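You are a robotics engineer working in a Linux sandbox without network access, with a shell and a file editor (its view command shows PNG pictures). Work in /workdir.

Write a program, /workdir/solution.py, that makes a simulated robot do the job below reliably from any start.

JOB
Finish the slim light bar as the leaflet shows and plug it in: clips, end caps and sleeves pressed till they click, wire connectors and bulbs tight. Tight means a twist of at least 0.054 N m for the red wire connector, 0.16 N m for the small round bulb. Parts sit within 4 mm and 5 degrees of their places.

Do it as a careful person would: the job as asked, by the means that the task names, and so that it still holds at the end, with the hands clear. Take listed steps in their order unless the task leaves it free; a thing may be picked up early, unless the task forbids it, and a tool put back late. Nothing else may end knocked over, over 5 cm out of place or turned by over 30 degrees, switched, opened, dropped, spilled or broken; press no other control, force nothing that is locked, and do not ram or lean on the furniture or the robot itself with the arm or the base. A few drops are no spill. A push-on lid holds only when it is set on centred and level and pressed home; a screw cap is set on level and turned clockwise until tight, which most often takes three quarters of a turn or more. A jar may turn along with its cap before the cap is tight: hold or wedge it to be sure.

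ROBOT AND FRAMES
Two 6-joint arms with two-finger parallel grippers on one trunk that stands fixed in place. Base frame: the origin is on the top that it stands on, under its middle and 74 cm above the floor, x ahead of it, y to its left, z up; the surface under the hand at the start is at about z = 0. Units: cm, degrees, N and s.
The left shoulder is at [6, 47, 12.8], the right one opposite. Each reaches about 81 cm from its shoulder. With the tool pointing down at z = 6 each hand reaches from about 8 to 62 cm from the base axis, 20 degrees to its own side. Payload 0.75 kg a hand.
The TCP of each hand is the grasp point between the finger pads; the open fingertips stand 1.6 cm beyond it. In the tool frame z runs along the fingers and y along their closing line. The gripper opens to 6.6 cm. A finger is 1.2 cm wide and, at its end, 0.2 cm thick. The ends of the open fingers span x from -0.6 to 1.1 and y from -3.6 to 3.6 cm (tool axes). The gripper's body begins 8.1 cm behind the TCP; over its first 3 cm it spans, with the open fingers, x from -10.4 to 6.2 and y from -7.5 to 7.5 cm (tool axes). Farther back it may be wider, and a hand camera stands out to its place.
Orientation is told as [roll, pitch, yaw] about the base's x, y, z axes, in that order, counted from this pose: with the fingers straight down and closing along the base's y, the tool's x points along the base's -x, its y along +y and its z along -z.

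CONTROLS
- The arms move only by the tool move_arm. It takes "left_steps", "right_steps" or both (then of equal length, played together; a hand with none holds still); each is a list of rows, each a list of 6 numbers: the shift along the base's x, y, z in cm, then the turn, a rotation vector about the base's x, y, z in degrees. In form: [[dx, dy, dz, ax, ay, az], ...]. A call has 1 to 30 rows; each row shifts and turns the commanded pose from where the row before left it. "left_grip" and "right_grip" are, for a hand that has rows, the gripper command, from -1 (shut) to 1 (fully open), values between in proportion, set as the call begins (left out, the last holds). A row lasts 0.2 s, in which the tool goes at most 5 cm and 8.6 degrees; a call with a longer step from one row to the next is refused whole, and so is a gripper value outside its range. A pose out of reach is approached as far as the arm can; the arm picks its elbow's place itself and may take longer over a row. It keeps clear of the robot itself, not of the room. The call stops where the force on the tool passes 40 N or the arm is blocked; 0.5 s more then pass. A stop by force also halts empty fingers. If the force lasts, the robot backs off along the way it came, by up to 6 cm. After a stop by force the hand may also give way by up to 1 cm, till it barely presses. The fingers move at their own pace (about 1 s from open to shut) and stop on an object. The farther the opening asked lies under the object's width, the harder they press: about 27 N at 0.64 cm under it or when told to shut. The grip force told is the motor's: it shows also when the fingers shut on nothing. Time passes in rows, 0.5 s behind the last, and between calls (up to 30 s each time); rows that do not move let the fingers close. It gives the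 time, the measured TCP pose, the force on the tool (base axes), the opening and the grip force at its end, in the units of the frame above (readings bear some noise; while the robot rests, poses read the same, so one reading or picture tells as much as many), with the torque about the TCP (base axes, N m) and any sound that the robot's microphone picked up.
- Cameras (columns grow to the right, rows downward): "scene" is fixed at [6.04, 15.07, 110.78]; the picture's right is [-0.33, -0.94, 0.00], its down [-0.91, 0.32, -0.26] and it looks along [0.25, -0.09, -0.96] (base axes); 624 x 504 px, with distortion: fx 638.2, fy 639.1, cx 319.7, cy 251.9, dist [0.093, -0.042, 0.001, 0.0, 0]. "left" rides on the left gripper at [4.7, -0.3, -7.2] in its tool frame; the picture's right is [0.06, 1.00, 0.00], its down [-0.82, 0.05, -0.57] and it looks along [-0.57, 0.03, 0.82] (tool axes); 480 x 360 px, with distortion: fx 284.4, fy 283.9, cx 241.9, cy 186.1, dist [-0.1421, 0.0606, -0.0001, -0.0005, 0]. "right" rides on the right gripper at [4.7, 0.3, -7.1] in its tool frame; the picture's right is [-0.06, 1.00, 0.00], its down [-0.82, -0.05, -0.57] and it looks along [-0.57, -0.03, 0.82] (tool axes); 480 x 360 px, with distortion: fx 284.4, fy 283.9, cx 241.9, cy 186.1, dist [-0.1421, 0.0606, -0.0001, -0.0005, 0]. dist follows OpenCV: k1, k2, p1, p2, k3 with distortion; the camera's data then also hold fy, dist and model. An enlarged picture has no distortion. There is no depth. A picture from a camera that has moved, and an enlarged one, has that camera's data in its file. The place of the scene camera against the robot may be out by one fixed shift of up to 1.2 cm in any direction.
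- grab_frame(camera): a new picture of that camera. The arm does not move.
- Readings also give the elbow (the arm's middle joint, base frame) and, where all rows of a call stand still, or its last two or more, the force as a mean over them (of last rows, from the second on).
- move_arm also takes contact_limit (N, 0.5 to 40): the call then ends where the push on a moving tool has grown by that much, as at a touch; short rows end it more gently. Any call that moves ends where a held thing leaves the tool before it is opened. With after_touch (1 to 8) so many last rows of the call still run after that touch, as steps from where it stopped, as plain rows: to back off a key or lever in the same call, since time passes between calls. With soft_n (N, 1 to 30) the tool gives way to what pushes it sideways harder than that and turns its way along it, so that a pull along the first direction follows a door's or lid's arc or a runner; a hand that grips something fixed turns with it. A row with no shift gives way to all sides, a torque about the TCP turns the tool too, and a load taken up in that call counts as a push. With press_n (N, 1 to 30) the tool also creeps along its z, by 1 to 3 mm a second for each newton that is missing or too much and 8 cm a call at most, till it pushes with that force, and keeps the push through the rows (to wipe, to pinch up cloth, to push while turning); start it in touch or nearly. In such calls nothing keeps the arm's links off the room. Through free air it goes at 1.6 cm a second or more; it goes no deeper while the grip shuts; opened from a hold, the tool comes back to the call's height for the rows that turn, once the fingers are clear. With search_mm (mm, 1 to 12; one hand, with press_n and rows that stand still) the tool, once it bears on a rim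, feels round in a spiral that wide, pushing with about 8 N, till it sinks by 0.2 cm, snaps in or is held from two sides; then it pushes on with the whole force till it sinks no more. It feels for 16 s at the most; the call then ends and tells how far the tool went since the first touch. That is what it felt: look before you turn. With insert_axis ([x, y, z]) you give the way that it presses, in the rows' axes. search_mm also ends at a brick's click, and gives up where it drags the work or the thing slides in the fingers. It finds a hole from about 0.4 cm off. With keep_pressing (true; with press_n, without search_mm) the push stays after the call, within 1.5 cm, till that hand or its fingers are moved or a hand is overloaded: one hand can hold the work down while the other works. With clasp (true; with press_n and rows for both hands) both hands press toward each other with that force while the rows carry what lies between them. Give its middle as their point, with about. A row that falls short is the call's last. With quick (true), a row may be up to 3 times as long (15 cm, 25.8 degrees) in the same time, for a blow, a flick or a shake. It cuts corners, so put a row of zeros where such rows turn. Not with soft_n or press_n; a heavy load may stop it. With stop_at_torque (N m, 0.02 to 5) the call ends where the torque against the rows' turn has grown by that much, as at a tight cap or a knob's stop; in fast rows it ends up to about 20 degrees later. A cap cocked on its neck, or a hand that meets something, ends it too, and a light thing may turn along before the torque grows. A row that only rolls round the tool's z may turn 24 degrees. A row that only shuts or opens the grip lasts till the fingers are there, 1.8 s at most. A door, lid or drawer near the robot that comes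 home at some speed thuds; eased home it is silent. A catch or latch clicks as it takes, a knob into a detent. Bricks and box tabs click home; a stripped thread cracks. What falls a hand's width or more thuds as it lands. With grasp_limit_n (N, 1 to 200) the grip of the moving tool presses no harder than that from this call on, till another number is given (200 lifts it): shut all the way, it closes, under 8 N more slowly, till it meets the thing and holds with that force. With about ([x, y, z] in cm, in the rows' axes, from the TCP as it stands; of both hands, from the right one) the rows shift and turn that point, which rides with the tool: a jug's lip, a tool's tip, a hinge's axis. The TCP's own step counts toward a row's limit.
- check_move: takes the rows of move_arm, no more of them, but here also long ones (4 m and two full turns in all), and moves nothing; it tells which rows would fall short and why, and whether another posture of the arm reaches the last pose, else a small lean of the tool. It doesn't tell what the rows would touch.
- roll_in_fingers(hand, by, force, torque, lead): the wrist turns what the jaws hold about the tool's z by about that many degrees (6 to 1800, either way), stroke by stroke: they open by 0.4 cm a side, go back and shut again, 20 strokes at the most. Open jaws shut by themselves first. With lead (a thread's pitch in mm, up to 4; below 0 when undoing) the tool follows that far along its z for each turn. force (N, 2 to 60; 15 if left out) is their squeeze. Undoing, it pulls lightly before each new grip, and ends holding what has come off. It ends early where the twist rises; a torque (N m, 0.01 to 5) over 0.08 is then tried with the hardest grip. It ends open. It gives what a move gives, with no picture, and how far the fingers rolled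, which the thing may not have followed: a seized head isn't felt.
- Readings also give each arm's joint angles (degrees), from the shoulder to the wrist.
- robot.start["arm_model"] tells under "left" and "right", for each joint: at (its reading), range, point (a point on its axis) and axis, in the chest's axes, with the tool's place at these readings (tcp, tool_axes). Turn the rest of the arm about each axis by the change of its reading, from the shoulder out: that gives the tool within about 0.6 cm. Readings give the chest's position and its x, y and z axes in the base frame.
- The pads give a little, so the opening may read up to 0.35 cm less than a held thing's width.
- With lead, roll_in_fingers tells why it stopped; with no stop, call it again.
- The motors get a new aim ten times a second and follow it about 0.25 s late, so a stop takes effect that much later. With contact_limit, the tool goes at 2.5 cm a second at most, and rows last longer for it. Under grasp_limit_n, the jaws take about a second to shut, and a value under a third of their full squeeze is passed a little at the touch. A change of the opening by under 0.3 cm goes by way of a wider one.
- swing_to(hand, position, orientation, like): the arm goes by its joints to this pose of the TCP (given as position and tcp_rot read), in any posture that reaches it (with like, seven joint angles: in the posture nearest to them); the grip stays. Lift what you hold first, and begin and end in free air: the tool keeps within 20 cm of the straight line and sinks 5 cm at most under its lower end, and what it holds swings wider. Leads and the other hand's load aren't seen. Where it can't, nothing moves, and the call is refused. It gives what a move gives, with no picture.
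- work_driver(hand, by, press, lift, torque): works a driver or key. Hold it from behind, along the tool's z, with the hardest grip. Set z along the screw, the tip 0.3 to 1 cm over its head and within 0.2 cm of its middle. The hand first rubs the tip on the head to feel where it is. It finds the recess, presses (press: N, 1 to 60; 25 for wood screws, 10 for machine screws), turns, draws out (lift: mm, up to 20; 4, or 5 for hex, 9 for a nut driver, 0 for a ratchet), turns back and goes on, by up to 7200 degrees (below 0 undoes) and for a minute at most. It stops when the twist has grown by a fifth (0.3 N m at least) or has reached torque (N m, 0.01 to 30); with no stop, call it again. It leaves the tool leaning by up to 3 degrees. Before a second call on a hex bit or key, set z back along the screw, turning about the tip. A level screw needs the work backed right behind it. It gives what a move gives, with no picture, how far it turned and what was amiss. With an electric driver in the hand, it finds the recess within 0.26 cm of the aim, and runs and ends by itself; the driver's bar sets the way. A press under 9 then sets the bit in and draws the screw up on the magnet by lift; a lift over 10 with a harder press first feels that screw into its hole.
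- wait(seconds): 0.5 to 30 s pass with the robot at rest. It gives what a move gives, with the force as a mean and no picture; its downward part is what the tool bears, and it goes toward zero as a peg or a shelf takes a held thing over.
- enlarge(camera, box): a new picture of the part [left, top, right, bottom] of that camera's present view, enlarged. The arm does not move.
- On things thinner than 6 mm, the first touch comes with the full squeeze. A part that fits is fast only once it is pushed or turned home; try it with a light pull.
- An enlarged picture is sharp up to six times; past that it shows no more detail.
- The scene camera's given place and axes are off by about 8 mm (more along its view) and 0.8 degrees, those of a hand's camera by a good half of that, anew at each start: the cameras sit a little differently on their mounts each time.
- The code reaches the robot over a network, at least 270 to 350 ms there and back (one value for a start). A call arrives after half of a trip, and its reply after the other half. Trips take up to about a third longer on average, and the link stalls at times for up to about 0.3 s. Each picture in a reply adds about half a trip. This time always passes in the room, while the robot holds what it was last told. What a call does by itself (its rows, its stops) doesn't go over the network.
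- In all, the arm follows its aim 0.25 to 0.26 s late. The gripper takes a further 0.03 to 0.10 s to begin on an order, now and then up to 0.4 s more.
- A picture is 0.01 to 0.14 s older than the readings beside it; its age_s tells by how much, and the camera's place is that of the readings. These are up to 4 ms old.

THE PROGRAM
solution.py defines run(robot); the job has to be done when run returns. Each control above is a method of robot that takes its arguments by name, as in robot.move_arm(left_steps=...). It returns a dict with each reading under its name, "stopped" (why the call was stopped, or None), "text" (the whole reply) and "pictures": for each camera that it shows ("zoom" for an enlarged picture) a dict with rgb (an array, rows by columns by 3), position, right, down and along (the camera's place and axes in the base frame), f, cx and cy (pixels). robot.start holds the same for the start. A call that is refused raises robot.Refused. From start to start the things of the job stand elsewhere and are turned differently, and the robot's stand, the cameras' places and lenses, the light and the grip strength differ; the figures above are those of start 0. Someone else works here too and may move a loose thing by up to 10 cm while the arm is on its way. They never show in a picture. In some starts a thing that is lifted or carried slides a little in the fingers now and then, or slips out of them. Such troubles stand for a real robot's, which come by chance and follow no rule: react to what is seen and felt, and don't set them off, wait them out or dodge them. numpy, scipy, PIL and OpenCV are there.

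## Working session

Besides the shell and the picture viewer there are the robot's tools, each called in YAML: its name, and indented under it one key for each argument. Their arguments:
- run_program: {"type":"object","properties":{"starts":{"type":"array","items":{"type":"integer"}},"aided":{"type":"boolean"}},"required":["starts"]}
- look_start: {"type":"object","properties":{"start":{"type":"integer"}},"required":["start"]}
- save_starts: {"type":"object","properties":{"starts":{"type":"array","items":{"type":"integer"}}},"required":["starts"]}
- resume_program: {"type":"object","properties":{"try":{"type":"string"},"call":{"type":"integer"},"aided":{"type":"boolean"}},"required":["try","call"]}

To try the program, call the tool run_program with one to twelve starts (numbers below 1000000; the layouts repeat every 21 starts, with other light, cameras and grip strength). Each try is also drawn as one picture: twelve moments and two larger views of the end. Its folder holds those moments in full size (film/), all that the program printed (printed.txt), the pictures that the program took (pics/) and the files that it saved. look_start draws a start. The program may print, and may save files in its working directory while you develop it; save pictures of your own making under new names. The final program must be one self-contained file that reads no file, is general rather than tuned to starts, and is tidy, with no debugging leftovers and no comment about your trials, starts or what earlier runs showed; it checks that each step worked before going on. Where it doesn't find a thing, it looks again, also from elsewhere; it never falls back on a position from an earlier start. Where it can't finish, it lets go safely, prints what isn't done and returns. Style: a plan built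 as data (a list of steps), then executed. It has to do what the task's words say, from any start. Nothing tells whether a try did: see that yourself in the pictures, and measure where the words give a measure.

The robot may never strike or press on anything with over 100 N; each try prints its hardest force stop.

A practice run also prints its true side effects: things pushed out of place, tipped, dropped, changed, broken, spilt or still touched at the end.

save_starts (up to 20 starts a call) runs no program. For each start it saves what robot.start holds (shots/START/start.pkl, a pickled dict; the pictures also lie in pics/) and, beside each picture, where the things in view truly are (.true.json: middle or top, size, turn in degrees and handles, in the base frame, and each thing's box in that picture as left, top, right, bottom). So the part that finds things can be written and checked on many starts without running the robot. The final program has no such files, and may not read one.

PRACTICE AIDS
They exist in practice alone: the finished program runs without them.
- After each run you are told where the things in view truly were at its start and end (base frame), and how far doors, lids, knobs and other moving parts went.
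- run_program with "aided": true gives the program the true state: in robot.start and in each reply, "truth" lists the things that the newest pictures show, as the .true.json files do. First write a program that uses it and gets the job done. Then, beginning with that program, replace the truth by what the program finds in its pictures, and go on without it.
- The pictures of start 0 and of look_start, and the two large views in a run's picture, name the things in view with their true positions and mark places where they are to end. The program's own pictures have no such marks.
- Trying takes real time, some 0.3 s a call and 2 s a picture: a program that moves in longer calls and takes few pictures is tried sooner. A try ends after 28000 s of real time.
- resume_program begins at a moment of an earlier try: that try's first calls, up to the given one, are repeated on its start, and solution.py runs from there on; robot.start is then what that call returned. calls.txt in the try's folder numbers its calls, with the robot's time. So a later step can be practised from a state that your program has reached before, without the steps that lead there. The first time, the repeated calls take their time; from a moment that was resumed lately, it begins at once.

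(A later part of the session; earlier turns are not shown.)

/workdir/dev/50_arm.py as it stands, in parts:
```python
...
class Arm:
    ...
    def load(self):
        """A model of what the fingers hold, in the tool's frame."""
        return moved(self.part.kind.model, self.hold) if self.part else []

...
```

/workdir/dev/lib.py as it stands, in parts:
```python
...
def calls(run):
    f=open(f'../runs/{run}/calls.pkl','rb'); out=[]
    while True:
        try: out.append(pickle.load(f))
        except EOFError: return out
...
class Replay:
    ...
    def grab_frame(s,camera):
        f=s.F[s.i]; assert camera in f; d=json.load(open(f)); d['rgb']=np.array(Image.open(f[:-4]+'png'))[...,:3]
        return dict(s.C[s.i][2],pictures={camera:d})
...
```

```bash
cd /workdir/runs; grep -E "WATCH|route|bulb|clip" 059_start20/log.txt | cut -c1-220; grep -E "route" 059_start41/log.txt;  sed -n 20,36p 059_start20/calls.txt; sed -n 20,36p 057_start20/calls.txt; for n in 059_start20/pics/*left.json; do python3 -c "
import json,numpy as np
d=json.load(open('$n')); print('$n',{k:np.round(d[k],2).tolist() for k in ('position','down')})"; done | tail -4
```

```text
      bulb [11.72  4.93  5.48] 0.83 true-est [-0.02 -0.03  0.04] yaw 57.0/-0.0 tilt 0.0/0.1
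      bulb [10.02 27.11  5.47] 0.81 true-est [-0.02 -0.01  0.05] yaw -90.0/0.0 tilt 0.0/0.0
      bulb [28.71 36.42  4.55] 0.65 true-est [-0.01 -0.02  0.07] yaw 83.0/0.0 tilt 0.0/0.0
      bulb [28.99 25.4   4.55] 0.62 true-est [0.01 0.   0.07] yaw -52.0/-0.0 tilt 0.0/0.0
      clip [13.18 13.82  1.97] 0.78 true-est [ 0.02 -0.02  0.03] yaw 60.0/152.0 tilt 0.0/0.0
      clip [-16.12  35.65   1.04] 0.75 true-est [0.02 0.05 0.05] yaw -93.0/-2.4 tilt 0.0/0.0
27 66s route clip [13.18 13.82  1.97] L0(1)
28 100s WATCH [48.67, 22.29, 11.53] [-1.0, -1.3, -116.8] None [([47.5, 13.4, 4.9], 0)]
30 104s WATCH [48.82, 22.26, 5.39] [-1.1, -1.1, -118.3] None [([47.5, 13.4, 4.9], 0)]
32 108s WATCH [48.81, 22.35, 4.66] [-1.2, -1.2, -118.3] None [([47.5, 13.4, 4.9], 0)]
33 111s WATCH [48.83, 22.3, 3.29] [-1.1, -1.1, -118.2] None [([47.5, 13.4, 4.9], 0)]
34 113s WATCH [48.88, 22.22, 3.33] [-0.9, -1.2, -118.2] None [([47.5, 13.4, 4.9], 0)]
35 116s WATCH [48.94, 22.16, 6.38] [-0.6, -1.2, -118.2] None [([47.5, 13.4, 4.9], 0)]
27 67s route clip [13.23 13.83  1.97] L0(1)
20 51.5 s move_arm
21 51.9 s grab_frame
22 58.9 s move_arm
23 59.2 s grab_frame
24 62.4 s move_arm
25 62.8 s grab_frame
26 65.5 s move_arm
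27 65.8 s grab_frame
28 100.4 s move_arm
29 100.7 s grab_frame
30 101.2 s grab_frame
31 104.5 s move_arm
32 104.8 s grab_frame
33 105.3 s grab_frame
34 108.2 s move_arm
35 108.5 s grab_frame
36 110.9 s move_arm
20 52.0 s move_arm
21 52.4 s grab_frame
22 59.4 s move_arm
23 59.7 s grab_frame
24 62.9 s move_arm
25 63.3 s grab_frame
26 66.1 s move_arm
27 66.4 s grab_frame
28 103.4 s move_arm
29 108.1 s move_arm
30 108.4 s grab_frame
31 111.6 s move_arm
32 112.0 s grab_frame
33 114.9 s move_arm
34 117.2 s move_arm
35 118.5 s move_arm
36 120.5 s move_arm
059_start20/pics/036_left.json {'position': [36.73, 24.19, 41.15], 'down': [-0.81, -0.05, 0.58]}
059_start20/pics/040_left.json {'position': [50.75, 26.67, 18.63], 'down': [-0.31, -0.74, 0.59]}
059_start20/pics/043_left.json {'position': [51.01, 26.55, 12.51], 'down': [-0.33, -0.74, 0.59]}
059_start20/pics/052_left.json {'position': [51.06, 26.5, 13.46], 'down': [-0.33, -0.74, 0.59]}
```

```bash
cd /workdir; cat > solution.py <<'E'
def run(robot):
    r=robot.grab_frame(camera='scene')
    print(robot.start.get('heard'),[(t['centre'],t.get('tilt')) for t in r.get('truth',[]) if 'bulb' in t['name']])
E
```

```text
(no output)
```

resume_program:
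  try: "057_start20"
  call: 32
  aided: true

```text
start 20: the program ran to its end; ended at 113 s after 1 calls; force stops 0; side effects: none; picture: runs/060_start20/film.png
truly, at the start (base frame, cm): brass cover middle [16.6, 5.9, 2.4], turned -109.0 degrees; yellow cord clip middle [19.7, 44.2, 1.0], turned -93.0 degrees; red wire connector middle [15.3, 33.2, 1.2], turned 118.0 degrees; black end cap middle [47.0, 45.1, 2.5], turned -144.0 degrees; yellow cord clip middle [49.0, 22.3, 1.9], turned 60.0 degrees; red wire connector middle [41.7, 11.6, 2.1], turned -158.0 degrees; black end cap middle [53.2, -32.3, 2.3], turned 42.0 degrees; brass sleeve middle [45.8, 3.1, 2.0], turned -90.0 degrees; small round bulb middle [45.8, 35.6, 4.9], turned -90.0 degrees; brass sleeve middle [45.8, -5.2, 2.0], turned -90.0 degrees; small round bulb middle [64.5, 44.9, 4.0], turned 83.0 degrees; brass sleeve middle [45.8, -13.5, 2.0], turned -90.0 degrees; small round bulb middle [64.8, 33.9, 4.0], turned -52.0 degrees; brass sleeve middle [45.8, -21.8, 2.0], turned -90.0 degrees; small round bulb middle [47.5, 13.4, 4.9], turned 57.0 degrees; light bar plug middle [23.6, -22.9, 1.7], turned 180.0 degrees
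truly, at the end (base frame, cm): brass cover middle [16.6, 5.9, 2.4], turned -109.0 degrees; yellow cord clip middle [19.7, 44.2, 1.0], turned -93.0 degrees; red wire connector middle [15.3, 33.2, 1.2], turned 118.0 degrees; black end cap middle [47.0, 45.1, 2.5], turned -144.0 degrees; yellow cord clip middle [49.0, 22.3, 1.9], turned 60.0 degrees; red wire connector middle [41.7, 11.6, 2.1], turned -158.0 degrees; black end cap middle [53.2, -32.3, 2.3], turned 42.0 degrees; brass sleeve middle [45.8, 3.1, 2.0], turned -90.0 degrees; small round bulb middle [45.8, 35.6, 4.9], turned -90.0 degrees; brass sleeve middle [45.8, -5.2, 2.0], turned -90.0 degrees; small round bulb middle [64.5, 44.9, 4.0], turned 83.0 degrees; brass sleeve middle [45.8, -13.5, 2.0], turned -90.0 degrees; small round bulb middle [64.8, 33.9, 4.0], turned -52.0 degrees; brass sleeve middle [45.8, -21.8, 2.0], turned -90.0 degrees; small round bulb middle [40.5, 16.7, 3.8], turned 73.0 degrees; light bar plug middle [23.6, -22.9, 1.7], turned 180.0 degrees
None [([45.8, 35.6, 4.9], 0), ([64.5, 44.9, 4.0], 0), ([64.8, 33.9, 4.0], 0), ([40.5, 16.7, 3.8], 103)]
```

resume_program:
  try: "057_start20"
  call: 28
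  aided: true

```text
start 20: the program ran to its end; ended at 104 s after 1 calls; force stops 0; side effects: none; picture: runs/061_start20/film.png
truly, at the start (base frame, cm): brass cover middle [16.6, 5.9, 2.4], turned -109.0 degrees; yellow cord clip middle [19.7, 44.2, 1.0], turned -93.0 degrees; red wire connector middle [15.3, 33.2, 1.2], turned 118.0 degrees; black end cap middle [47.0, 45.1, 2.5], turned -144.0 degrees; yellow cord clip middle [49.0, 22.3, 1.9], turned 60.0 degrees; red wire connector middle [41.7, 11.6, 2.1], turned -158.0 degrees; black end cap middle [53.2, -32.3, 2.3], turned 42.0 degrees; brass sleeve middle [45.8, 3.1, 2.0], turned -90.0 degrees; small round bulb middle [45.8, 35.6, 4.9], turned -90.0 degrees; brass sleeve middle [45.8, -5.2, 2.0], turned -90.0 degrees; small round bulb middle [64.5, 44.9, 4.0], turned 83.0 degrees; brass sleeve middle [45.8, -13.5, 2.0], turned -90.0 degrees; small round bulb middle [64.8, 33.9, 4.0], turned -52.0 degrees; brass sleeve middle [45.8, -21.8, 2.0], turned -90.0 degrees; small round bulb middle [47.5, 13.4, 4.9], turned 57.0 degrees; light bar plug middle [23.6, -22.9, 1.7], turned 180.0 degrees
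truly, at the end (base frame, cm): brass cover middle [16.6, 5.9, 2.4], turned -109.0 degrees; yellow cord clip middle [19.7, 44.2, 1.0], turned -93.0 degrees; red wire connector middle [15.3, 33.2, 1.2], turned 118.0 degrees; black end cap middle [47.0, 45.1, 2.5], turned -144.0 degrees; yellow cord clip middle [49.0, 22.3, 1.9], turned 60.0 degrees; red wire connector middle [41.7, 11.6, 2.1], turned -158.0 degrees; black end cap middle [53.2, -32.3, 2.3], turned 42.0 degrees; brass sleeve middle [45.8, 3.1, 2.0], turned -90.0 degrees; small round bulb middle [45.8, 35.6, 4.9], turned -90.0 degrees; brass sleeve middle [45.8, -5.2, 2.0], turned -90.0 degrees; small round bulb middle [64.5, 44.9, 4.0], turned 83.0 degrees; brass sleeve middle [45.8, -13.5, 2.0], turned -90.0 degrees; small round bulb middle [64.8, 33.9, 4.0], turned -52.0 degrees; brass sleeve middle [45.8, -21.8, 2.0], turned -90.0 degrees; small round bulb middle [47.5, 13.4, 4.9], turned 57.0 degrees; light bar plug middle [23.6, -22.9, 1.7], turned 180.0 degrees
None [([45.8, 35.6, 4.9], 0), ([64.5, 44.9, 4.0], 0), ([64.8, 33.9, 4.0], 0), ([47.5, 13.4, 4.9], 0)]
```

resume_program:
  try: "057_start20"
  call: 29
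  aided: true

```text
start 20: the program ran to its end; ended at 109 s after 1 calls; force stops 0; side effects: none; picture: runs/062_start20/film.png
truly, at the start (base frame, cm): brass cover middle [16.6, 5.9, 2.4], turned -109.0 degrees; yellow cord clip middle [19.7, 44.2, 1.0], turned -93.0 degrees; red wire connector middle [15.3, 33.2, 1.2], turned 118.0 degrees; black end cap middle [47.0, 45.1, 2.5], turned -144.0 degrees; yellow cord clip middle [49.0, 22.3, 1.9], turned 60.0 degrees; red wire connector middle [41.7, 11.6, 2.1], turned -158.0 degrees; black end cap middle [53.2, -32.3, 2.3], turned 42.0 degrees; brass sleeve middle [45.8, 3.1, 2.0], turned -90.0 degrees; small round bulb middle [45.8, 35.6, 4.9], turned -90.0 degrees; brass sleeve middle [45.8, -5.2, 2.0], turned -90.0 degrees; small round bulb middle [64.5, 44.9, 4.0], turned 83.0 degrees; brass sleeve middle [45.8, -13.5, 2.0], turned -90.0 degrees; small round bulb middle [64.8, 33.9, 4.0], turned -52.0 degrees; brass sleeve middle [45.8, -21.8, 2.0], turned -90.0 degrees; small round bulb middle [47.5, 13.4, 4.9], turned 57.0 degrees; light bar plug middle [23.6, -22.9, 1.7], turned 180.0 degrees
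truly, at the end (base frame, cm): brass cover middle [16.6, 5.9, 2.4], turned -109.0 degrees; yellow cord clip middle [19.7, 44.2, 1.0], turned -93.0 degrees; red wire connector middle [15.3, 33.2, 1.2], turned 118.0 degrees; black end cap middle [47.0, 45.1, 2.5], turned -144.0 degrees; yellow cord clip middle [49.0, 22.3, 1.9], turned 60.0 degrees; red wire connector middle [41.7, 11.6, 2.1], turned -158.0 degrees; black end cap middle [53.2, -32.3, 2.3], turned 42.0 degrees; brass sleeve middle [45.8, 3.1, 2.0], turned -90.0 degrees; small round bulb middle [45.8, 35.6, 4.9], turned -90.0 degrees; brass sleeve middle [45.8, -5.2, 2.0], turned -90.0 degrees; small round bulb middle [64.5, 44.9, 4.0], turned 83.0 degrees; brass sleeve middle [45.8, -13.5, 2.0], turned -90.0 degrees; small round bulb middle [64.8, 33.9, 4.0], turned -52.0 degrees; brass sleeve middle [45.8, -21.8, 2.0], turned -90.0 degrees; small round bulb middle [40.5, 16.7, 3.8], turned 73.0 degrees; light bar plug middle [23.6, -22.9, 1.7], turned 180.0 degrees
None [([45.8, 35.6, 4.9], 0), ([64.5, 44.9, 4.0], 0), ([64.8, 33.9, 4.0], 0), ([40.5, 16.7, 3.8], 103)]
```

```bash
cd /workdir/runs; for d in 0[3-5]*; do [ -f $d/log.txt ] && grep -H -E "TROUBLE" $d/log.txt | cut -c1-150; done | grep -E "left the tool|not where|not seen|no .* was found|missed" | sed 's/log.txt://; s/the commanded.*//; s/did not finish a move: stopped//' ; ls -d 0[3-5]* | wc -l
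```

```text
033_start2/600 1335s TROUBLE the sleeve is not seen in the fingers
033_start2/975 2103s TROUBLE the sleeve is not where it was
033_start2/1015 2213s TROUBLE the sleeve is not where it was
035_start0/172 432s TROUBLE the connector is not seen in the fingers
035_start0/208 525s TROUBLE no connector was found
035_start0/236 603s TROUBLE no connector was found
035_start0/264 682s TROUBLE no connector was found
035_start0/292 760s TROUBLE no connector was found
035_start0/320 838s TROUBLE no connector was found
036_start1/53 155s TROUBLE the clip is not where it was
036_start1/941 2010s TROUBLE no way was found to bring the plug to its place
036_start1/943 2016s TROUBLE no way was found to bring the plug to its place
036_start1/943 2016s TROUBLE no way was found to bring the plug to its place
036_start1/943 2016s TROUBLE no way was found to bring the plug to its place
036_start1/943 2016s TROUBLE no way was found to bring the plug to its place
036_start1/943 2016s TROUBLE no way was found to bring the plug to its place
036_start3/144 350s TROUBLE the connector is not where it was
036_start4/280 644s TROUBLE the sleeve is not where it was
036_start4/396 895s TROUBLE the sleeve is not where it was
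036_start4/406 918s TROUBLE the sleeve is not where it was
036_start4/416 941s TROUBLE the sleeve is not where it was
036_start4/861 1874s TROUBLE the fingers missed the plug
036_start4/906 1981s TROUBLE the plug is not where it was
036_start4/918 2010s TROUBLE the plug is not where it was
036_start4/938 2063s TROUBLE the fingers missed the plug
036_start4/955 2112s TROUBLE the fingers missed the plug
036_start4/972 2162s TROUBLE the fingers missed the plug
036_start9/242 590s TROUBLE the end cap is not where it was
036_start9/254 628s TROUBLE the end cap is not where it was
036_start9/266 666s TROUBLE the end cap is not where it was
036_start9/278 704s TROUBLE the end cap is not where it was
036_start9/290 742s TROUBLE the end cap is not where it was
036_start9/302 781s TROUBLE the end cap is not where it was
036_start9/721 1661s TROUBLE the arm was stopped: stopped in row 7 (right hand): the held thing left the tool; 
041_start1/615 1330s TROUBLE the bulb is not where it was
041_start16/56 166s TROUBLE the clip is not where it was
041_start4/155 377s TROUBLE the connector is not where it was
047_start26/421 946s TROUBLE the sleeve is not where it was
047_start31/671 1533s TROUBLE the bulb is not where it was
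048_start33/153 370s TROUBLE the connector is not where it was
048_start35/146 387s TROUBLE the connector is not where it was
052_start34/346 805s TROUBLE the right arm  in row 11 (right hand): the held thing left the tool; 
053_start34/298 703s TROUBLE the right arm  in row 2 (right hand): the held thing left the tool; 
053_start34/330 781s TROUBLE no cover was found
053_start34/358 857s TROUBLE no cover was found
054_start40/161 356s TROUBLE the right arm  in row 9 (right hand): the held thing left the tool; 
054_start40/193 433s TROUBLE no cover was found
054_start40/221 508s TROUBLE no cover was found
054_start53/451 925s TROUBLE the left arm  in row 10 (left hand): the held thing left the tool; 
054_start55/156 412s TROUBLE the right arm  in row 30 (right hand): the held thing left the tool; 
054_start55/186 488s TROUBLE no cover was found
054_start55/214 567s TROUBLE no cover was found
054_start55/244 650s TROUBLE no cover was found
054_start55/274 733s TROUBLE no cover was found
054_start55/304 818s TROUBLE no cover was found
054_start55/334 905s TROUBLE no cover was found
056_start80/56 161s TROUBLE the clip is not where it was
056_start80/295 689s TROUBLE the right arm  in row 7 (right hand): the held thing left the tool; 
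056_start80/715 1636s TROUBLE the plug is not where it was
056_start82/41 160s TROUBLE the clip is not where it was
67
```

```bash
cd /workdir/dev; cat 20_solids.py 30_fit.py; cat mk.sh res.py full.py 80_run.py
```

```text
# ---------------------------------------------------------------- solid models

def line_points(a, b, step):
    count = int(np.clip(length(b - a) / step, 2, 400))
    share = (np.arange(count)[:, None] + 0.5) / count
    return a + share * (b - a), np.tile(unit(b - a), (count, 1))


def circle_points(centre, u, v, radius, step):
    count = int(np.clip(2 * math.pi * radius / step, 8, 300))
    angle = np.arange(count)[:, None] * 2 * math.pi / count
    return centre + radius * (np.cos(angle) * u + np.sin(angle) * v), np.cos(angle) * v - np.sin(angle) * u


class Solid:
    """A convex body. It hides what lies behind it and shows edges, each with the weight given."""

    def __init__(self, corners, weight=1.0):
        self.corners = np.asarray(corners, float)
        self.weight = weight
        self.hull = ConvexHull(self.corners)
        self.planes = np.unique(self.hull.equations.round(6), axis=0)
        self.centre = self.corners.mean(0)
        self.radius = np.linalg.norm(self.corners - self.centre, axis=1).max()
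        sides = {tuple(sorted(pair)) for face in self.hull.simplices for pair in zip(face, np.roll(face, 1))}
        self.skin = np.vstack([self.corners] + [line_points(*self.corners[list(pair)], 0.6)[0] for pair in sides
                                                if len(self.corners) <= 12])

    def hides(self, points, eye, margin=-0.015):
        rays = eye - points
        near = np.linalg.norm(np.cross(self.centre - points, unit(rays)), axis=1) < self.radius + max(margin, 0)
        depth = points[near] @ self.planes[:, :3].T + self.planes[:, 3] - margin
        rate = rays[near] @ self.planes[:, :3].T
        share = -depth / np.where(np.abs(rate) < 1e-9, 1e-9, rate)
        enter = np.where(rate < 0, share, 0).max(1, initial=0)
        leave = np.where(rate >= 0, share, 1).min(1, initial=1)
        near[near] = enter < leave
        return near

    def holds(self, points, depth):
        return np.all(points @ self.planes[:, :3].T + self.planes[:, 3] < -depth, 1)

    def edges(self, eye, step):
        """Yields points, tangents and whether they lie on the body's outline as seen from the eye."""
        faces = self.hull.equations
        front = faces[:, :3] @ eye + faces[:, 3] > 0
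        for i, neighbours in enumerate(self.hull.neighbors):
            for k, j in enumerate(neighbours):
                if j > i and (front[i] or front[j]) and faces[i, :3] @ faces[j, :3] < 0.95:
                    a, b = self.corners[np.delete(self.hull.simplices[i], k)]
                    yield *line_points(a, b, step), front[i] != front[j]


def box(x, y, z, weight=1.0):
    return Solid(list(product(x, y, z)), weight)


class Pebble(Solid):
    """A box with rounded edges. Only its outline is sharp; that of a fine detail only within some distance."""

    def __init__(self, x, y, z, rounding, within=math.inf):
        self.core = box(*((low + rounding, high - rounding) for low, high in (x, y, z)))
        self.rounding, self.within = rounding, within
        super().__init__([corner + rounding * np.sign(corner - self.core.centre) * axis
                          for corner in self.core.corners for axis in (X, Y, Z)])

    def edges(self, eye, step):
        for points, tangents, outer in self.core.edges(eye, step):
            if outer and length(eye - self.centre) < self.within:
                outward = unit(np.cross(tangents[0], eye - points[0]))
                yield points + self.rounding * outward * np.sign(outward @ (points[0] - self.centre)), tangents, True


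class Round(Solid):
    """A cylinder or cone that stands along z."""

    def __init__(self, x, y, z, radius, top_radius=None, weight=1.0, rims=(True, True)):
        self.ends = np.array([[x, y, z[0]], [x, y, z[1]]], float)
        self.radii = (radius, top_radius or radius)
        self.rims = rims
        ring = np.array([turn(Z * a)[:, 0] for a in range(0, 360, 15)])
        super().__init__(np.vstack([e + r * ring for e, r in zip(self.ends, self.radii)]), weight)

    def edges(self, eye, step):
        height = self.ends[1, 2] - self.ends[0, 2]
        slope = (self.radii[0] - self.radii[1]) / height
        offset = eye - self.ends[0]
        limit = self.radii[0] - slope * offset[2]
        for end, radius, shown, side in zip(self.ends, self.radii, self.rims, (-1, 1)):
            if shown:
                points, tangents = circle_points(end, X, Y, radius, step)
                wall = unit(points - end) @ offset > limit
                face = side * (eye - end)[2] > 0
                yield points[wall != face], tangents[wall != face], True
                yield points[wall & face], tangents[wall & face], False
        if abs(limit) < length(offset[:2]):
            spread = math.degrees(math.acos(limit / length(offset[:2])))
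            for side in (-spread, spread):
                out = turn(Z * (heading(offset) + side))[:, 0]
                yield *line_points(self.ends[0] + self.radii[0] * out, self.ends[1] + self.radii[1] * out, step), True


class Tube(Round):
    """A thin ring: one can look into it from either end."""

    def hides(self, points, eye, margin=-0.015):
        rays, end = eye - points, self.ends[int(eye[2] > self.centre[2])]
        through = points + rays * ((end[2] - points[:, 2]) / np.where(rays[:, 2] == 0, 1e-9, rays[:, 2]))[:, None]
        return super().hides(points, eye, margin) & (np.linalg.norm(through - end, axis=1) > self.radii[0] - 0.1)


class Ball(Solid):
    def __init__(self, centre, radius, weight=1.0):
        grid = [turn(Z * a) @ turn(Y * b)[:, 2] for a in range(0, 360, 30) for b in range(0, 181, 30)]
        super().__init__(np.asarray(centre) + radius * np.array(grid), weight)
        self.centre, self.radius = np.asarray(centre, float), radius

    def edges(self, eye, step):
        way = unit(eye - self.centre)
        sine = self.radius / length(eye - self.centre)
        u = unit(np.cross(way, (0.3, 0.8, 0.1)))
        yield *circle_points(self.centre + way * self.radius * sine, u, np.cross(way, u),
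                             self.radius * math.sqrt(1 - sine ** 2), step), True


class Mark:
    """A line on a surface, such as the rim of a hole: a level circle, or a chain of corners."""

    def __init__(self, corners, radius=None, weight=1.0):
        self.corners, self.radius, self.weight = np.array(corners, float), radius, weight
        self.centre, self.skin = self.corners.mean(0), np.zeros((0, 3))

    def hides(self, points, eye, margin=0):
        return np.zeros(len(points), bool)

    def edges(self, eye, step):
        if self.radius:
            yield *circle_points(self.centre, X, Y, self.radius, step), False
        for a, b in zip(self.corners, self.corners[1:]):
            yield *line_points(a, b, step), False


def rectangle(x, y, z, weight=1.0):
    return Mark([(x[i], y[j], z) for i, j in ((0, 0), (0, 1), (1, 1), (1, 0), (0, 0))], weight=weight)


def placed(solids, frame=None):
    """A model: a list of solids, each with the pose of the frame that it is told in."""
    return [(solid, np.eye(4) if frame is None else frame) for solid in solids]


def moved(model, frame):
    return [(solid, frame @ own) for solid, own in model]


def hidden(model, points, eye, margin=-0.015):
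    result = np.zeros(len(points), bool)
    for solid, frame in model:
        back = inverse(frame)
        result |= solid.hides(carry(back, points), carry(back, eye), margin)
    return result


# ---------------------------------------------------------------- pictures and edge fitting

class Picture:
    """A camera picture. Points are told in the camera's axes: right, down, along."""

    def __init__(self, data):
        self.rgb = np.asarray(data["rgb"], np.float32)
        self.size = np.array(self.rgb.shape[1::-1])
        self.focus = np.array([data["f"], data.get("fy", data["f"])])
        self.centre = np.array([data["cx"], data["cy"]]) - 0.5
        self.dist = np.array(data.get("dist", np.zeros(5)), float)
        axes = np.column_stack([data["right"], data["down"], data["along"]])
        self.told = pose(data["position"], Rotation.from_matrix(axes).as_matrix())
        self.smooth = cv2.GaussianBlur(self.rgb, (0, 0), 0.7)
        self.screens = []  # a model of what stands before this camera: fingers, a held part
        self.camera = self.told  # its pose in the frame that it is used in
        self.tints = None  # the chroma of the table's wood and of the board, as this camera sees them
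        self.fields = {}

    def project(self, points):
        x, y = np.moveaxis(points[..., :2] / np.maximum(points[..., 2:], 0.5), -1, 0)
        k1, k2, p1, p2, k3 = self.dist
        r2 = np.minimum(x * x + y * y, 2.0)
        gain = 1 + r2 * (k1 + r2 * (k2 + r2 * k3))
        bent = np.stack([x * gain + 2 * p1 * x * y + p2 * (r2 + 2 * x * x),
                         y * gain + 2 * p2 * x * y + p1 * (r2 + 2 * y * y)], -1)
        return bent * self.focus + self.centre

    def rays(self, pixels):
        flat = (np.asarray(pixels, float).reshape(-1, 1, 2) - self.centre) / self.focus
        flat = cv2.undistortPoints(flat, np.eye(3), self.dist).reshape(-1, 2)
        return np.c_[flat, np.ones(len(flat))]

    def shows(self, points, border=3):
        pixels = self.project(points)
        return (points[..., 2] > 1) & np.all((pixels > border) & (pixels < self.size - 1 - border), -1)

    def crowding(self, points, blur):
        """For each point, how many of them show at about its place, itself included."""
        columns, rows = np.clip(self.project(points).round().astype(int), 0, self.size - 1).T
        counts = np.zeros(self.size[::-1], np.float32)
        np.add.at(counts, (rows, columns), 2 * math.pi * blur ** 2)
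        return cv2.GaussianBlur(counts, (0, 0), blur)[rows, columns]

    def covered(self, model, in_camera, margin=0):
        """The pixels that the solids of a model cover."""
        mask = np.zeros(self.size[::-1], np.uint8)
        for solid, frame in model:
            points = carry(in_camera @ frame, solid.skin)
            points = points[(points[:, 2] > 0.5) & (np.linalg.norm(points[:, :2], axis=1) < 1.41 * points[:, 2])]
            if len(points):
                cv2.fillConvexPoly(mask, cv2.convexHull(self.project(points).round().astype(np.int32)), 1)
        return cv2.dilate(mask, np.ones((2 * margin + 1,) * 2)) > 0

    def clear(self):
        """1 where nothing stands right before the camera."""
        if self.fields.get("screens") is not self.screens:
            self.fields.update(screens=self.screens, clear=1 - np.float32(self.covered(self.screens, np.eye(4), 5)))
        return self.fields["clear"]

    def sees(self, point, others=()):
        own = carry(inverse(self.camera), [point])
        return bool(self.shows(own, 8)[0] and not hidden(self.screens, own, np.zeros(3), 0.1)[0]
                    and not hidden(others, np.array([point]), self.camera[:3, 3])[0])

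    def chroma(self):
        level = np.log(self.smooth + 4)
        return level[..., [0, 2]] - level[..., [1]]

    def colour(self, name):
        """How surely each pixel has this colour, judged against those of the bare wood and board."""
        if name not in self.fields:
            wood, board = self.tints
            red, blue = np.moveaxis((self.chroma() - wood) * 0.4 / length(board - wood), -1, 0)
            yellow = np.minimum(-0.72 * red - 0.69 * blue - 0.05, 0.2 - red) / 0.04
            measure = {"red": np.minimum(red - 0.2, blue + 0.4 * red + 0.05) / 0.08,
                       "yellow": yellow,
                       "brass": np.maximum(yellow, (self.smooth[..., 1] - 244) / 6),
                       "bare": (0.09 - np.minimum(np.hypot(red, blue), np.hypot(red + 0.28, blue - 0.29))) / 0.04,
                       "grey": (0.085 - np.hypot(red + 0.135, blue - 0.205)) / 0.04}[name]
            self.fields[name] = np.clip(measure + 0.5, 0, 1).astype(np.float32)
        return self.fields[name]

    def directions(self, blur):
        """Edge directions as doubled angles, so that texture cancels out when they are blurred."""
        if 0 not in self.fields:
            gx, gy = (cv2.Sobel(self.smooth, cv2.CV_32F, *d) / 8 for d in ((1, 0), (0, 1)))
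            level = cv2.GaussianBlur(self.rgb.mean(2), (0, 0), 2) + 25
            power = (gx * gx + gy * gy).sum(2) + (0.045 * level) ** 2
            self.fields[0] = np.dstack([(gx * gx - gy * gy).sum(2), 2 * (gx * gy).sum(2)]) / power[..., None]
        if blur not in self.fields:
            self.fields[blur] = cv2.GaussianBlur(self.fields[0], (0, 0), blur) * math.hypot(1, blur / 1.5)
        return self.fields[blur]


def sampled(image, pixels):
    return cv2.remap(image, pixels.astype(np.float32), None, cv2.INTER_LINEAR, borderMode=cv2.BORDER_REPLICATE)


class Outline:
    """The edges of a model that one picture shows, as points with tangents in the model's frame."""

    def __init__(self, picture, model, in_camera, others=(), spacing=4, border=3):
        self.picture = picture
        eye = inverse(in_camera)[:3, 3]
        rows = [np.zeros((0, 12))]
        for solid, frame in model:
            if solid.weight > 0:
                own_eye = carry(inverse(frame), eye)
                reach = np.clip(length(own_eye - solid.centre), 4, abs(own_eye[2]) + 10)
                for points, tangents, outer in solid.edges(own_eye, spacing * reach / picture.focus[0]):
                    points = carry(frame, points)
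                    rows.append(np.c_[points, tangents @ frame[:3, :3].T, points - carry(frame, solid.centre),
                                      np.tile([outer, solid.weight, len(rows)], (len(points), 1))])
        rows = np.vstack(rows)
        rows = rows[picture.shows(carry(in_camera, rows[:, :3]), border)]
        rows = rows[~hidden(picture.screens, carry(in_camera, rows[:, :3]), np.zeros(3), 0.05)]
        rows = rows[~hidden(model, rows[:, :3], eye)]
        rows = rows[~hidden(others, rows[:, :3], eye)]
        self.points, self.tangents, self.outward = rows[:, :3], rows[:, 3:6], rows[:, 6:9]
        self.outer = rows[:, 9] > 0
        self.edge = rows[:, 11].astype(int)
        self.weights = rows[:, 10] / np.sqrt(1 + np.bincount(self.edge)[self.edge] / 25)
        self.weights /= picture.crowding(carry(in_camera, self.points), 0.35 * spacing)  # a doubled edge counts once

    def linearised(self, in_camera, basis):
        """Pixels, outward edge normals, and how the pixels move with each column of the basis."""
        def at(points):
            return self.picture.project(carry(in_camera, points))
        pixels = at(self.points)
        normals = unit(at(self.points + 0.01 * self.tangents) - pixels) @ np.array([[0, 1], [-1, 0]])
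        outward = at(self.points + 0.01 * unit(self.outward)) - pixels
        normals *= np.where((outward * normals).sum(1) < 0, -1, 1)[:, None]
        rates = [(at(self.points + 1e-3 * (b[:3] + np.cross(np.radians(b[3:]), self.points))) - pixels) * 1e3
                 for b in basis.T]
        return pixels, normals, np.stack(rates, -1)

    def nearest_edges(self, pixels, normals, reach, colour=None):
        """For each point, the distance along its normal to the likeliest edge, and that edge's strength."""
        steps = np.arange(-2.5 * reach - 2, 2.5 * reach + 2.1, 0.5)
        line = pixels[:, None] + steps[None, :, None] * normals[:, None]
        side = normals[:, None, ::-1] * (1.2, -1.2)
        profile = sum(sampled(self.picture.smooth, line + k * side) for k in (-1, 0, 1)) / 3
        slope = np.linalg.norm(profile[:, 2:] - profile[:, :-2], axis=2)
        before, here, after = slope[:, :-2], slope[:, 1:-1], slope[:, 2:]
        place = steps[2:-2] + 0.25 * (after - before) / np.maximum(2 * here - before - after, 1e-3)
        strength = here ** 2 / (here ** 2 + (0.045 * (profile[:, 2:-2].mean(2) + 25)) ** 2)
        strength *= (here >= before) & (here > after)
        if colour is not None:
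            mask = self.picture.colour(colour)
            inside, outside = (sampled(mask, line[:, 2:-2] + k * normals[:, None]) for k in (-2.5, 2.5))
            strength *= np.where(self.outer[:, None], 0.15 + 0.85 * inside * (1 - 0.7 * outside), 0.3 + 0.7 * inside)
        best = (strength * np.exp(-0.5 * np.minimum(np.abs(place / reach), 9) ** 2)).argmax(1)
        rows = np.arange(len(pixels))
        return np.clip(place[rows, best], steps[0], steps[-1]), strength[rows, best]


@dataclass
class Fit:
    frame: np.ndarray  # the model's pose
    extent: float  # a weighted count of the edge points that should show
    support: float  # the same of those that were found
    information: np.ndarray  # what the edges tell of a small motion in the model's frame
    strain: float = 0.0  # how far it lies from the guess, in standard deviations

    @property
    def quality(self):
        return self.support / max(self.extent, 1e-9)


def refine(sights, model, guess, basis, start, reaches, others=(), colour=None):
    """Pulls the model onto the nearest edges. The pose is guess @ motion(basis @ x), x about 1 in size."""
    x = np.array(start, float)
    for index, reach in enumerate(reaches):
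        frame = guess @ motion(basis @ x)
        if index % 3 == 0:
            around = moved(others, inverse(frame))
            outlines = [Outline(picture, model, inverse(camera) @ frame, around) for picture, camera in sights]
        parts = []
        for outline, (_, camera) in zip(outlines, sights):
            if len(outline.points):
                pixels, normals, rates = outline.linearised(inverse(camera) @ frame, np.eye(6))
                offsets, strengths = outline.nearest_edges(pixels, normals, reach, colour)
                parts.append(np.c_[np.einsum("ni,nik->nk", normals, rates), offsets, strengths, outline.weights])
        if not parts:
            return Fit(guess, 0, 0, np.zeros((6, 6)))
        parts = np.vstack(parts)
        slopes, offsets, strengths, weights = parts[:, :6], parts[:, 6], parts[:, 7], parts[:, 8]
        rates, step = slopes @ basis, np.zeros(len(x))
        for _ in range(4):
            trust = 0.5 * weights * strengths / (1 + ((offsets - rates @ step) / (0.8 * reach)) ** 2) ** 2
            normal = rates.T @ (rates * trust[:, None]) + np.eye(len(x))
            step = np.linalg.solve(normal, rates.T @ (trust * offsets) - x)
        x += step
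    support = float(weights @ (strengths * np.exp(-0.5 * (offsets - rates @ step) ** 2)))
    return Fit(guess @ motion(basis @ x), weights.sum(), support, slopes.T @ (slopes * trust[:, None]), length(x))


def search(sights, model, guess, basis, others=(), count=3):
    """Tries many poses against blurred edges, ever finer, and gives the best few that differ."""
    random = np.random.default_rng(0)
    views = []
    for picture, camera in sights:
        outline = Outline(picture, model, inverse(camera) @ guess, moved(others, inverse(guess)), border=-10)
        if len(outline.points):
            pick = random.choice(len(outline.points), 250, p=outline.weights / outline.weights.sum())
            pixels, normals, rates = (a[pick] for a in outline.linearised(inverse(camera) @ guess, basis))
            doubled = np.c_[normals[:, 0] ** 2 - normals[:, 1] ** 2, 2 * normals.prod(1)]
            views.append((picture, pixels, rates, doubled))
    if not views:
        return []
    rates = np.vstack([view[2].reshape(-1, basis.shape[1]) for view in views])
    power, axes = np.linalg.eigh(rates.T @ rates / len(rates))
    spread = np.sqrt(np.maximum(power, 1e-9))  # pixels for each unit of x, along these axes
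    xs = random.normal(size=(4000, len(power))) * 1.2
    blur = float(np.clip(round(spread.max() / 4), 2, 6))
    while True:
        score = -0.002 * (xs ** 2).sum(1)
        for picture, pixels, rates, doubled in views:
            spots = pixels + (xs @ rates.reshape(-1, len(power)).T).reshape(len(xs), -1, 2)
            score += np.einsum("hnk,nk->h", sampled(picture.directions(blur), spots), doubled) / len(pixels)
        best = []
        for x in xs[np.argsort(-score)[:300]]:
            if len(best) < 25 and all(length((x - b) @ axes * spread) > 0.7 * blur for b in best):
                best.append(x)
        if blur < 1.5:
            return best[:count]
        noise = random.normal(size=(len(best), 1500 // len(best), len(power))) * np.minimum(0.6 * blur / spread, 0.6)
        noise[:, 0] = 0
        xs = (np.array(best)[:, None] + noise @ axes.T).reshape(-1, len(power))
        blur = round(blur * 0.7, 1)


def fit_model(sights, model, guess, basis, others=(), colour=None, count=3):
    """Finds the model near the guess. Each sight is a picture with its camera's pose."""
    starts = [np.zeros(basis.shape[1])] + (search(sights, model, guess, basis, others, count) if count else [])
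    fits = [refine(sights, model, guess, basis, x, (3, 2.5, 2, 1.5, 1.2, 1), others, colour) for x in starts]
    best = max(fits, key=lambda fit: fit.quality - 0.002 * fit.strain ** 2)
    x = np.linalg.lstsq(basis, six_of(inverse(guess) @ best.frame), rcond=None)[0]
    return refine(sights, model, guess, basis, x, (1.5, 1, 1), others, colour)
#!/bin/bash
cd /workdir/dev; cat "$@" > ../solution.py; python3 -m py_compile ../solution.py && date
RESUME=None
real_run=run
def run(robot):
    robot=Logged(robot); DEV['t0']=time.time()
    try:
        if RESUME:
            w=restore('/workdir/runs/%s/cp_%d.pkl'%RESUME[:2]); w.execute(PLAN[:RESUME[2]]); w.withdraw()
        else: real_run(robot)
    except (Trouble,TimeoutError) as e: print('not done',repr(e))
    LOG('END real %.0f'%(time.time()-DEV['t0']))


def run(robot):
    worker = Worker(robot)
    try:
        worker.prepare()
        worker.execute(PLAN)
    except Trouble as trouble:
        print(f"Stopped: {trouble}.")
    worker.withdraw()
    for step in worker.undone(PLAN):
        print(f"Not done: {step}.")
    if worker.unheard > 0:
        print("Not done: a latch let go and was not heard to take again.")
    elif not worker.undone(PLAN):
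        print("The light bar is assembled and plugged in.")
```

```bash
cd /workdir/dev; cat > t60.py <<'E'
exec(open('lib.py').read())
for run,n in (('036_start9',721),('052_start34',346),('053_start34',298),('054_start40',161),('054_start53',451),('054_start55',156),('056_start80',295)):
    C=calls(run); 
    try: o=np.array([t for t in C[0][2]['truth'] if 'plug' in t['name']][0]['centre'][:2]+[0])+(12.2,31.4,0)
    except Exception: print(run,'no origin'); o=np.zeros(3)
    print(run,o)
    last=None
    for i in range(max(n-8,0),min(n+14,len(C))):
        t=[t for t in C[i][2].get('truth',[]) if 'cover' in t['name']]
        s=(np.round(t[0]['centre']-o,1).tolist(),t[0].get('yaw'),t[0].get('tilt')) if t else None
        if s and s!=last: print('   ',i,s); last=s
        if i==n: print('   ',i,C[i][2]['stopped'],C[i][2].get('heard'),len(C[i][1].get('left_steps',C[i][1].get('right_steps',[]))))
E
python3 t60.py; for r in 053_start34:298 054_start40:161 054_start55:156 052_start34:346 054_start53:451 056_start80:295; do echo == $r; awk -v n=${r#*:} '$1>=n-8 && $1<=n+3' ../runs/${r%:*}/log.txt | grep -v -E "  bar |follow" | cut -c1-170; done
```

```text
036_start9 [35.8 -1.5  0. ]
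    713 ([0.0, -0.1, 3.9], -90.0, 0)
    716 ([-0.1, -0.1, 3.9], -90.0, 0)
    721 stopped in row 7 (right hand): the held thing left the tool; the commanded pose is now the measured one None 30
052_start34 [35.8 -1.5  0. ]
053_start34 [35.8 -1.5  0. ]
054_start40 [35.8 -1.5  0. ]
    153 ([0.0, 0.0, 8.9], -90.0, 0)
    154 ([-0.1, 0.0, 8.2], -90.0, 1)
    156 ([0.0, -0.1, 6.5], -90.0, 1)
    158 ([0.0, -0.1, 5.3], -90.0, 1)
    159 ([-0.1, -0.1, 5.3], -90.0, 1)
    160 ([0.0, 0.0, 4.7], -90.0, 1)
    161 ([-0.1, 0.0, 3.9], -90.0, 0)
    161 stopped in row 9 (right hand): the held thing left the tool; the commanded pose is now the measured one None 25
    162 ([-0.1, -0.1, 3.9], -90.0, 0)
054_start53 [35.8  8.5  0. ]
    443 ([-18.0, -0.5, 2.5], 67.0, 3)
    449 ([-18.0, -0.4, 5.2], 67.0, 3)
    451 ([-19.9, 0.1, 2.4], 66.0, 3)
    451 stopped in row 10 (left hand): the held thing left the tool; the commanded pose is now the measured one None 15
054_start55 [35.8 -1.5  0. ]
    148 ([-10.1, -0.3, 2.7], -90.0, 0)
    154 ([-10.2, -0.5, 5.0], -90.0, 1)
    156 ([-3.6, 2.3, 5.8], 135.0, 83)
    156 stopped in row 30 (right hand): the held thing left the tool; the commanded pose is now the measured one None 30
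056_start80 [35.8 -6.5  0. ]
    287 ([-10.0, 0.0, 2.7], -90.0, 0)
    295 ([-10.1, -0.1, 2.7], -90.0, 0)
    295 stopped in row 7 (right hand): the held thing left the tool; the commanded pose is now the measured one None 7
== 053_start34:298
291 693s    feel 0.88/187/0.1 [ 0.   -0.    0.    0.12  0.01  0.01] true-est [ 0.03  0.01 -0.08] yaw -90.0/0.1 tilt 1.0/0.2
293 696s    feel 0.86/184/0.1 [-0.   -0.   -0.    0.09 -0.02  0.  ] true-est [ 0.   -0.03 -0.05] yaw -90.0/-0.2 tilt 1.0/0.1
293 696s poised [-0.   -0.07  3.96 -0.13  0.05 -0.23]
295 700s    feel 0.84/179/0.1 [-0.01 -0.    0.   -0.01  0.   -0.03] true-est [-0.02 -0.02 -0.07] yaw -90.0/0.4 tilt 1.0/0.2
295 700s    at 2.74 [-0.09  0.02  2.98  0.19  0.14  0.41] 0
297 702s    slide 0 [35.8, -1.5, 6.0] -90.0 1 5.79 2.6 0
298 703s       >> move_arm {'stopped': 'stopped in row 2 (right hand): the held thing left the tool; the commanded pose is now the measured one'}
298 703s TROUBLE the right arm did not finish a move: stopped in row 2 (right hand): the held thing left the tool; the commanded pose is now the measured one
== 054_start40:161
153 341s    feel 0.84/175/0.1 [-0.   -0.01  0.    0.11  0.01 -0.  ] true-est [ 0.01  0.01 -0.07] yaw -90.0/-0.1 tilt 0.0/0.2
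155 344s    feel 0.88/184/0.2 [-0.   -0.01 -0.    0.2  -0.01 -0.01] true-est [-0.04  0.02 -0.01] yaw -90.0/-0.1 tilt 1.0/0.3
155 344s poised [-0.05 -0.02  4.32  0.07 -0.24 -0.09] [ 56.34  40.36  52.71   2.37  84.91 -34.85]
157 348s    feel 0.88/183/0.1 [-0.   -0.   -0.    0.11  0.02 -0.01] true-est [-0.04 -0.06 -0.04] yaw -90.0/-0.1 tilt 1.0/0.2
157 348s set on [ 0.05 -0.04  2.65  0.16 -0.19 -0.1 ]
159 352s    feel 0.88/168/0.1 [ 0.    0.    0.01 -0.03  0.02  0.01] true-est [-0.08 -0.02  0.04] yaw -90.0/0.2 tilt 1.0/0.1
159 352s set on [-0.02 -0.08  1.37 -0.11  0.1   0.21]
161 356s       >> move_arm {'stopped': 'stopped in row 9 (right hand): the held thing left the tool; the commanded pose is now the measured one'}
161 356s TROUBLE the right arm did not finish a move: stopped in row 9 (right hand): the held thing left the tool; the commanded pose is now the measured one
164 361s STEP 6 cover [0.   0.   2.09] try 1 real 413
== 054_start55:156
148 389s    sight 0.90 [ 0.03  0.09 -0.    1.   -0.06 -0.1 ] true-est [ 0.02 -0.04 -0.02] yaw -90.0/0.0 tilt 0.0/0.3
150 392s    sight 0.83 [-0.   -0.   -0.   -0.13 -0.11 -0.05] true-est [ 0.03 -0.04 -0.02] yaw -90.0/-0.0 tilt 0.0/0.3
153 401s    gripped 5.78 32.2 [-0.03 -0.03 -0.12 -0.15 -0.03  0.06]
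155 403s    feel narrow 0.80 wide 0.80 [-0.01 -0.02  0.03  0.34 -0.15 -0.06]
155 403s    feel 0.80/168/0.4 [-0.01 -0.02  0.03  0.25 -0.13 -0.05] true-est [ 0.03 -0.03 -0.06] yaw -90.0/0.1 tilt 1.0/0.8
155 403s poise 0.6 [  0.     0.     2.09   0.     0.   180.  ]
156 412s       >> move_arm {'stopped': 'stopped in row 30 (right hand): the held thing left the tool; the commanded pose is now the measured one'}
156 412s TROUBLE the right arm did not finish a move: stopped in row 30 (right hand): the held thing left the tool; the commanded pose is now the measured one
159 416s STEP 6 cover [0.   0.   2.09] try 2 real 505
== 052_start34:346
338 787s    sight 0.87 [-0.03  0.07 -0.01  0.66 -0.02 -0.19] true-est [-0.06 -0.06 -0.01] yaw -90.0/-0.2 tilt 0.0/0.1
340 791s    sight 0.86 [ 0.   -0.    0.01 -0.07 -0.04 -0.02] true-est [-0.06 -0.06 -0.02] yaw -90.0/-0.3 tilt 0.0/0.1
343 799s    gripped 5.77 22.8 [ 0.02  0.01  0.26  0.09 -0.16 -0.05]
345 801s    feel narrow 0.83 wide 0.84 [-0.01 -0.02  0.01  0.41 -0.23 -0.14]
345 801s    feel 0.83/177/0.3 [-0.01 -0.01  0.01  0.2  -0.22 -0.13] true-est [-0.06 -0.05 -0.06] yaw -90.0/-0.1 tilt 1.0/0.7
345 801s poise 0.2 [0.   0.   2.09 0.   0.   0.  ]
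346 805s       >> move_arm {'stopped': 'stopped in row 11 (right hand): the held thing left the tool; the commanded pose is now the measured one'}
346 805s TROUBLE the right arm did not finish a move: stopped in row 11 (right hand): the held thing left the tool; the commanded pose is now the measured one
349 810s STEP 6 cover [0.   0.   2.09] try 2 real 132
== 054_start53:451
443 908s    sight 0.87 [-0.01  0.01 -0.04  0.19  0.63  0.  ] true-est [0.05 0.   0.06] yaw 67.0/156.7 tilt 3.0/3.4
445 911s    sight 0.83 [ 0.05  0.02  0.03  0.13 -0.74  0.01] true-est [ 0.02 -0.01  0.04] yaw 67.0/156.7 tilt 3.0/4.2
448 919s    gripped 5.75 32.8 [ 0.02  0.03  0.05 -0.15 -0.02 -0.01]
450 921s    feel narrow 0.85 wide 0.85 [-0.02  0.01 -0.02  0.04 -0.27  0.05]
450 921s    feel 0.85/180/0.3 [-0.02  0.01 -0.02  0.   -0.26  0.05] true-est [0.01 0.01 0.04] yaw 67.0/156.7 tilt 3.0/3.9
450 921s poise 0.2 [  0.     0.     2.09   0.     0.   180.  ]
451 925s       >> move_arm {'stopped': 'stopped in row 10 (left hand): the held thing left the tool; the commanded pose is now the measured one'}
451 925s TROUBLE the left arm did not finish a move: stopped in row 10 (left hand): the held thing left the tool; the commanded pose is now the measured one
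454 930s STEP 6 cover [0.   0.   2.09] try 6 real 970
== 056_start80:295
287 671s checkpoint 6 call 287
287 671s STEP 6 cover [0.   0.   2.09] try 0 real 666
287 671s route cover [-9.98 -0.03  2.78] R0(1)
289 675s    sight 0.91 [-0.02 -0.02 -0.02  0.09  0.04 -0.03] true-est [-0.    0.04 -0.06] yaw -90.0/-0.0 tilt 0.0/0.2
291 678s    sight 0.84 [ 0.    0.09 -0.03 -0.03 -0.07  0.02] true-est [-0.01 -0.04 -0.03] yaw -90.0/0.0 tilt 0.0/0.1
294 686s    gripped 5.74 33.0 [ 0.03  0.02  0.05 -0.02 -0.13  0.04]
295 689s       >> move_arm {'stopped': 'stopped in row 7 (right hand): the held thing left the tool; the commanded pose is now the measured one'}
295 689s TROUBLE the right arm did not finish a move: stopped in row 7 (right hand): the held thing left the tool; the commanded pose is now the measured one
298 694s STEP 6 cover [0.   0.   2.09] try 1 real 689
```

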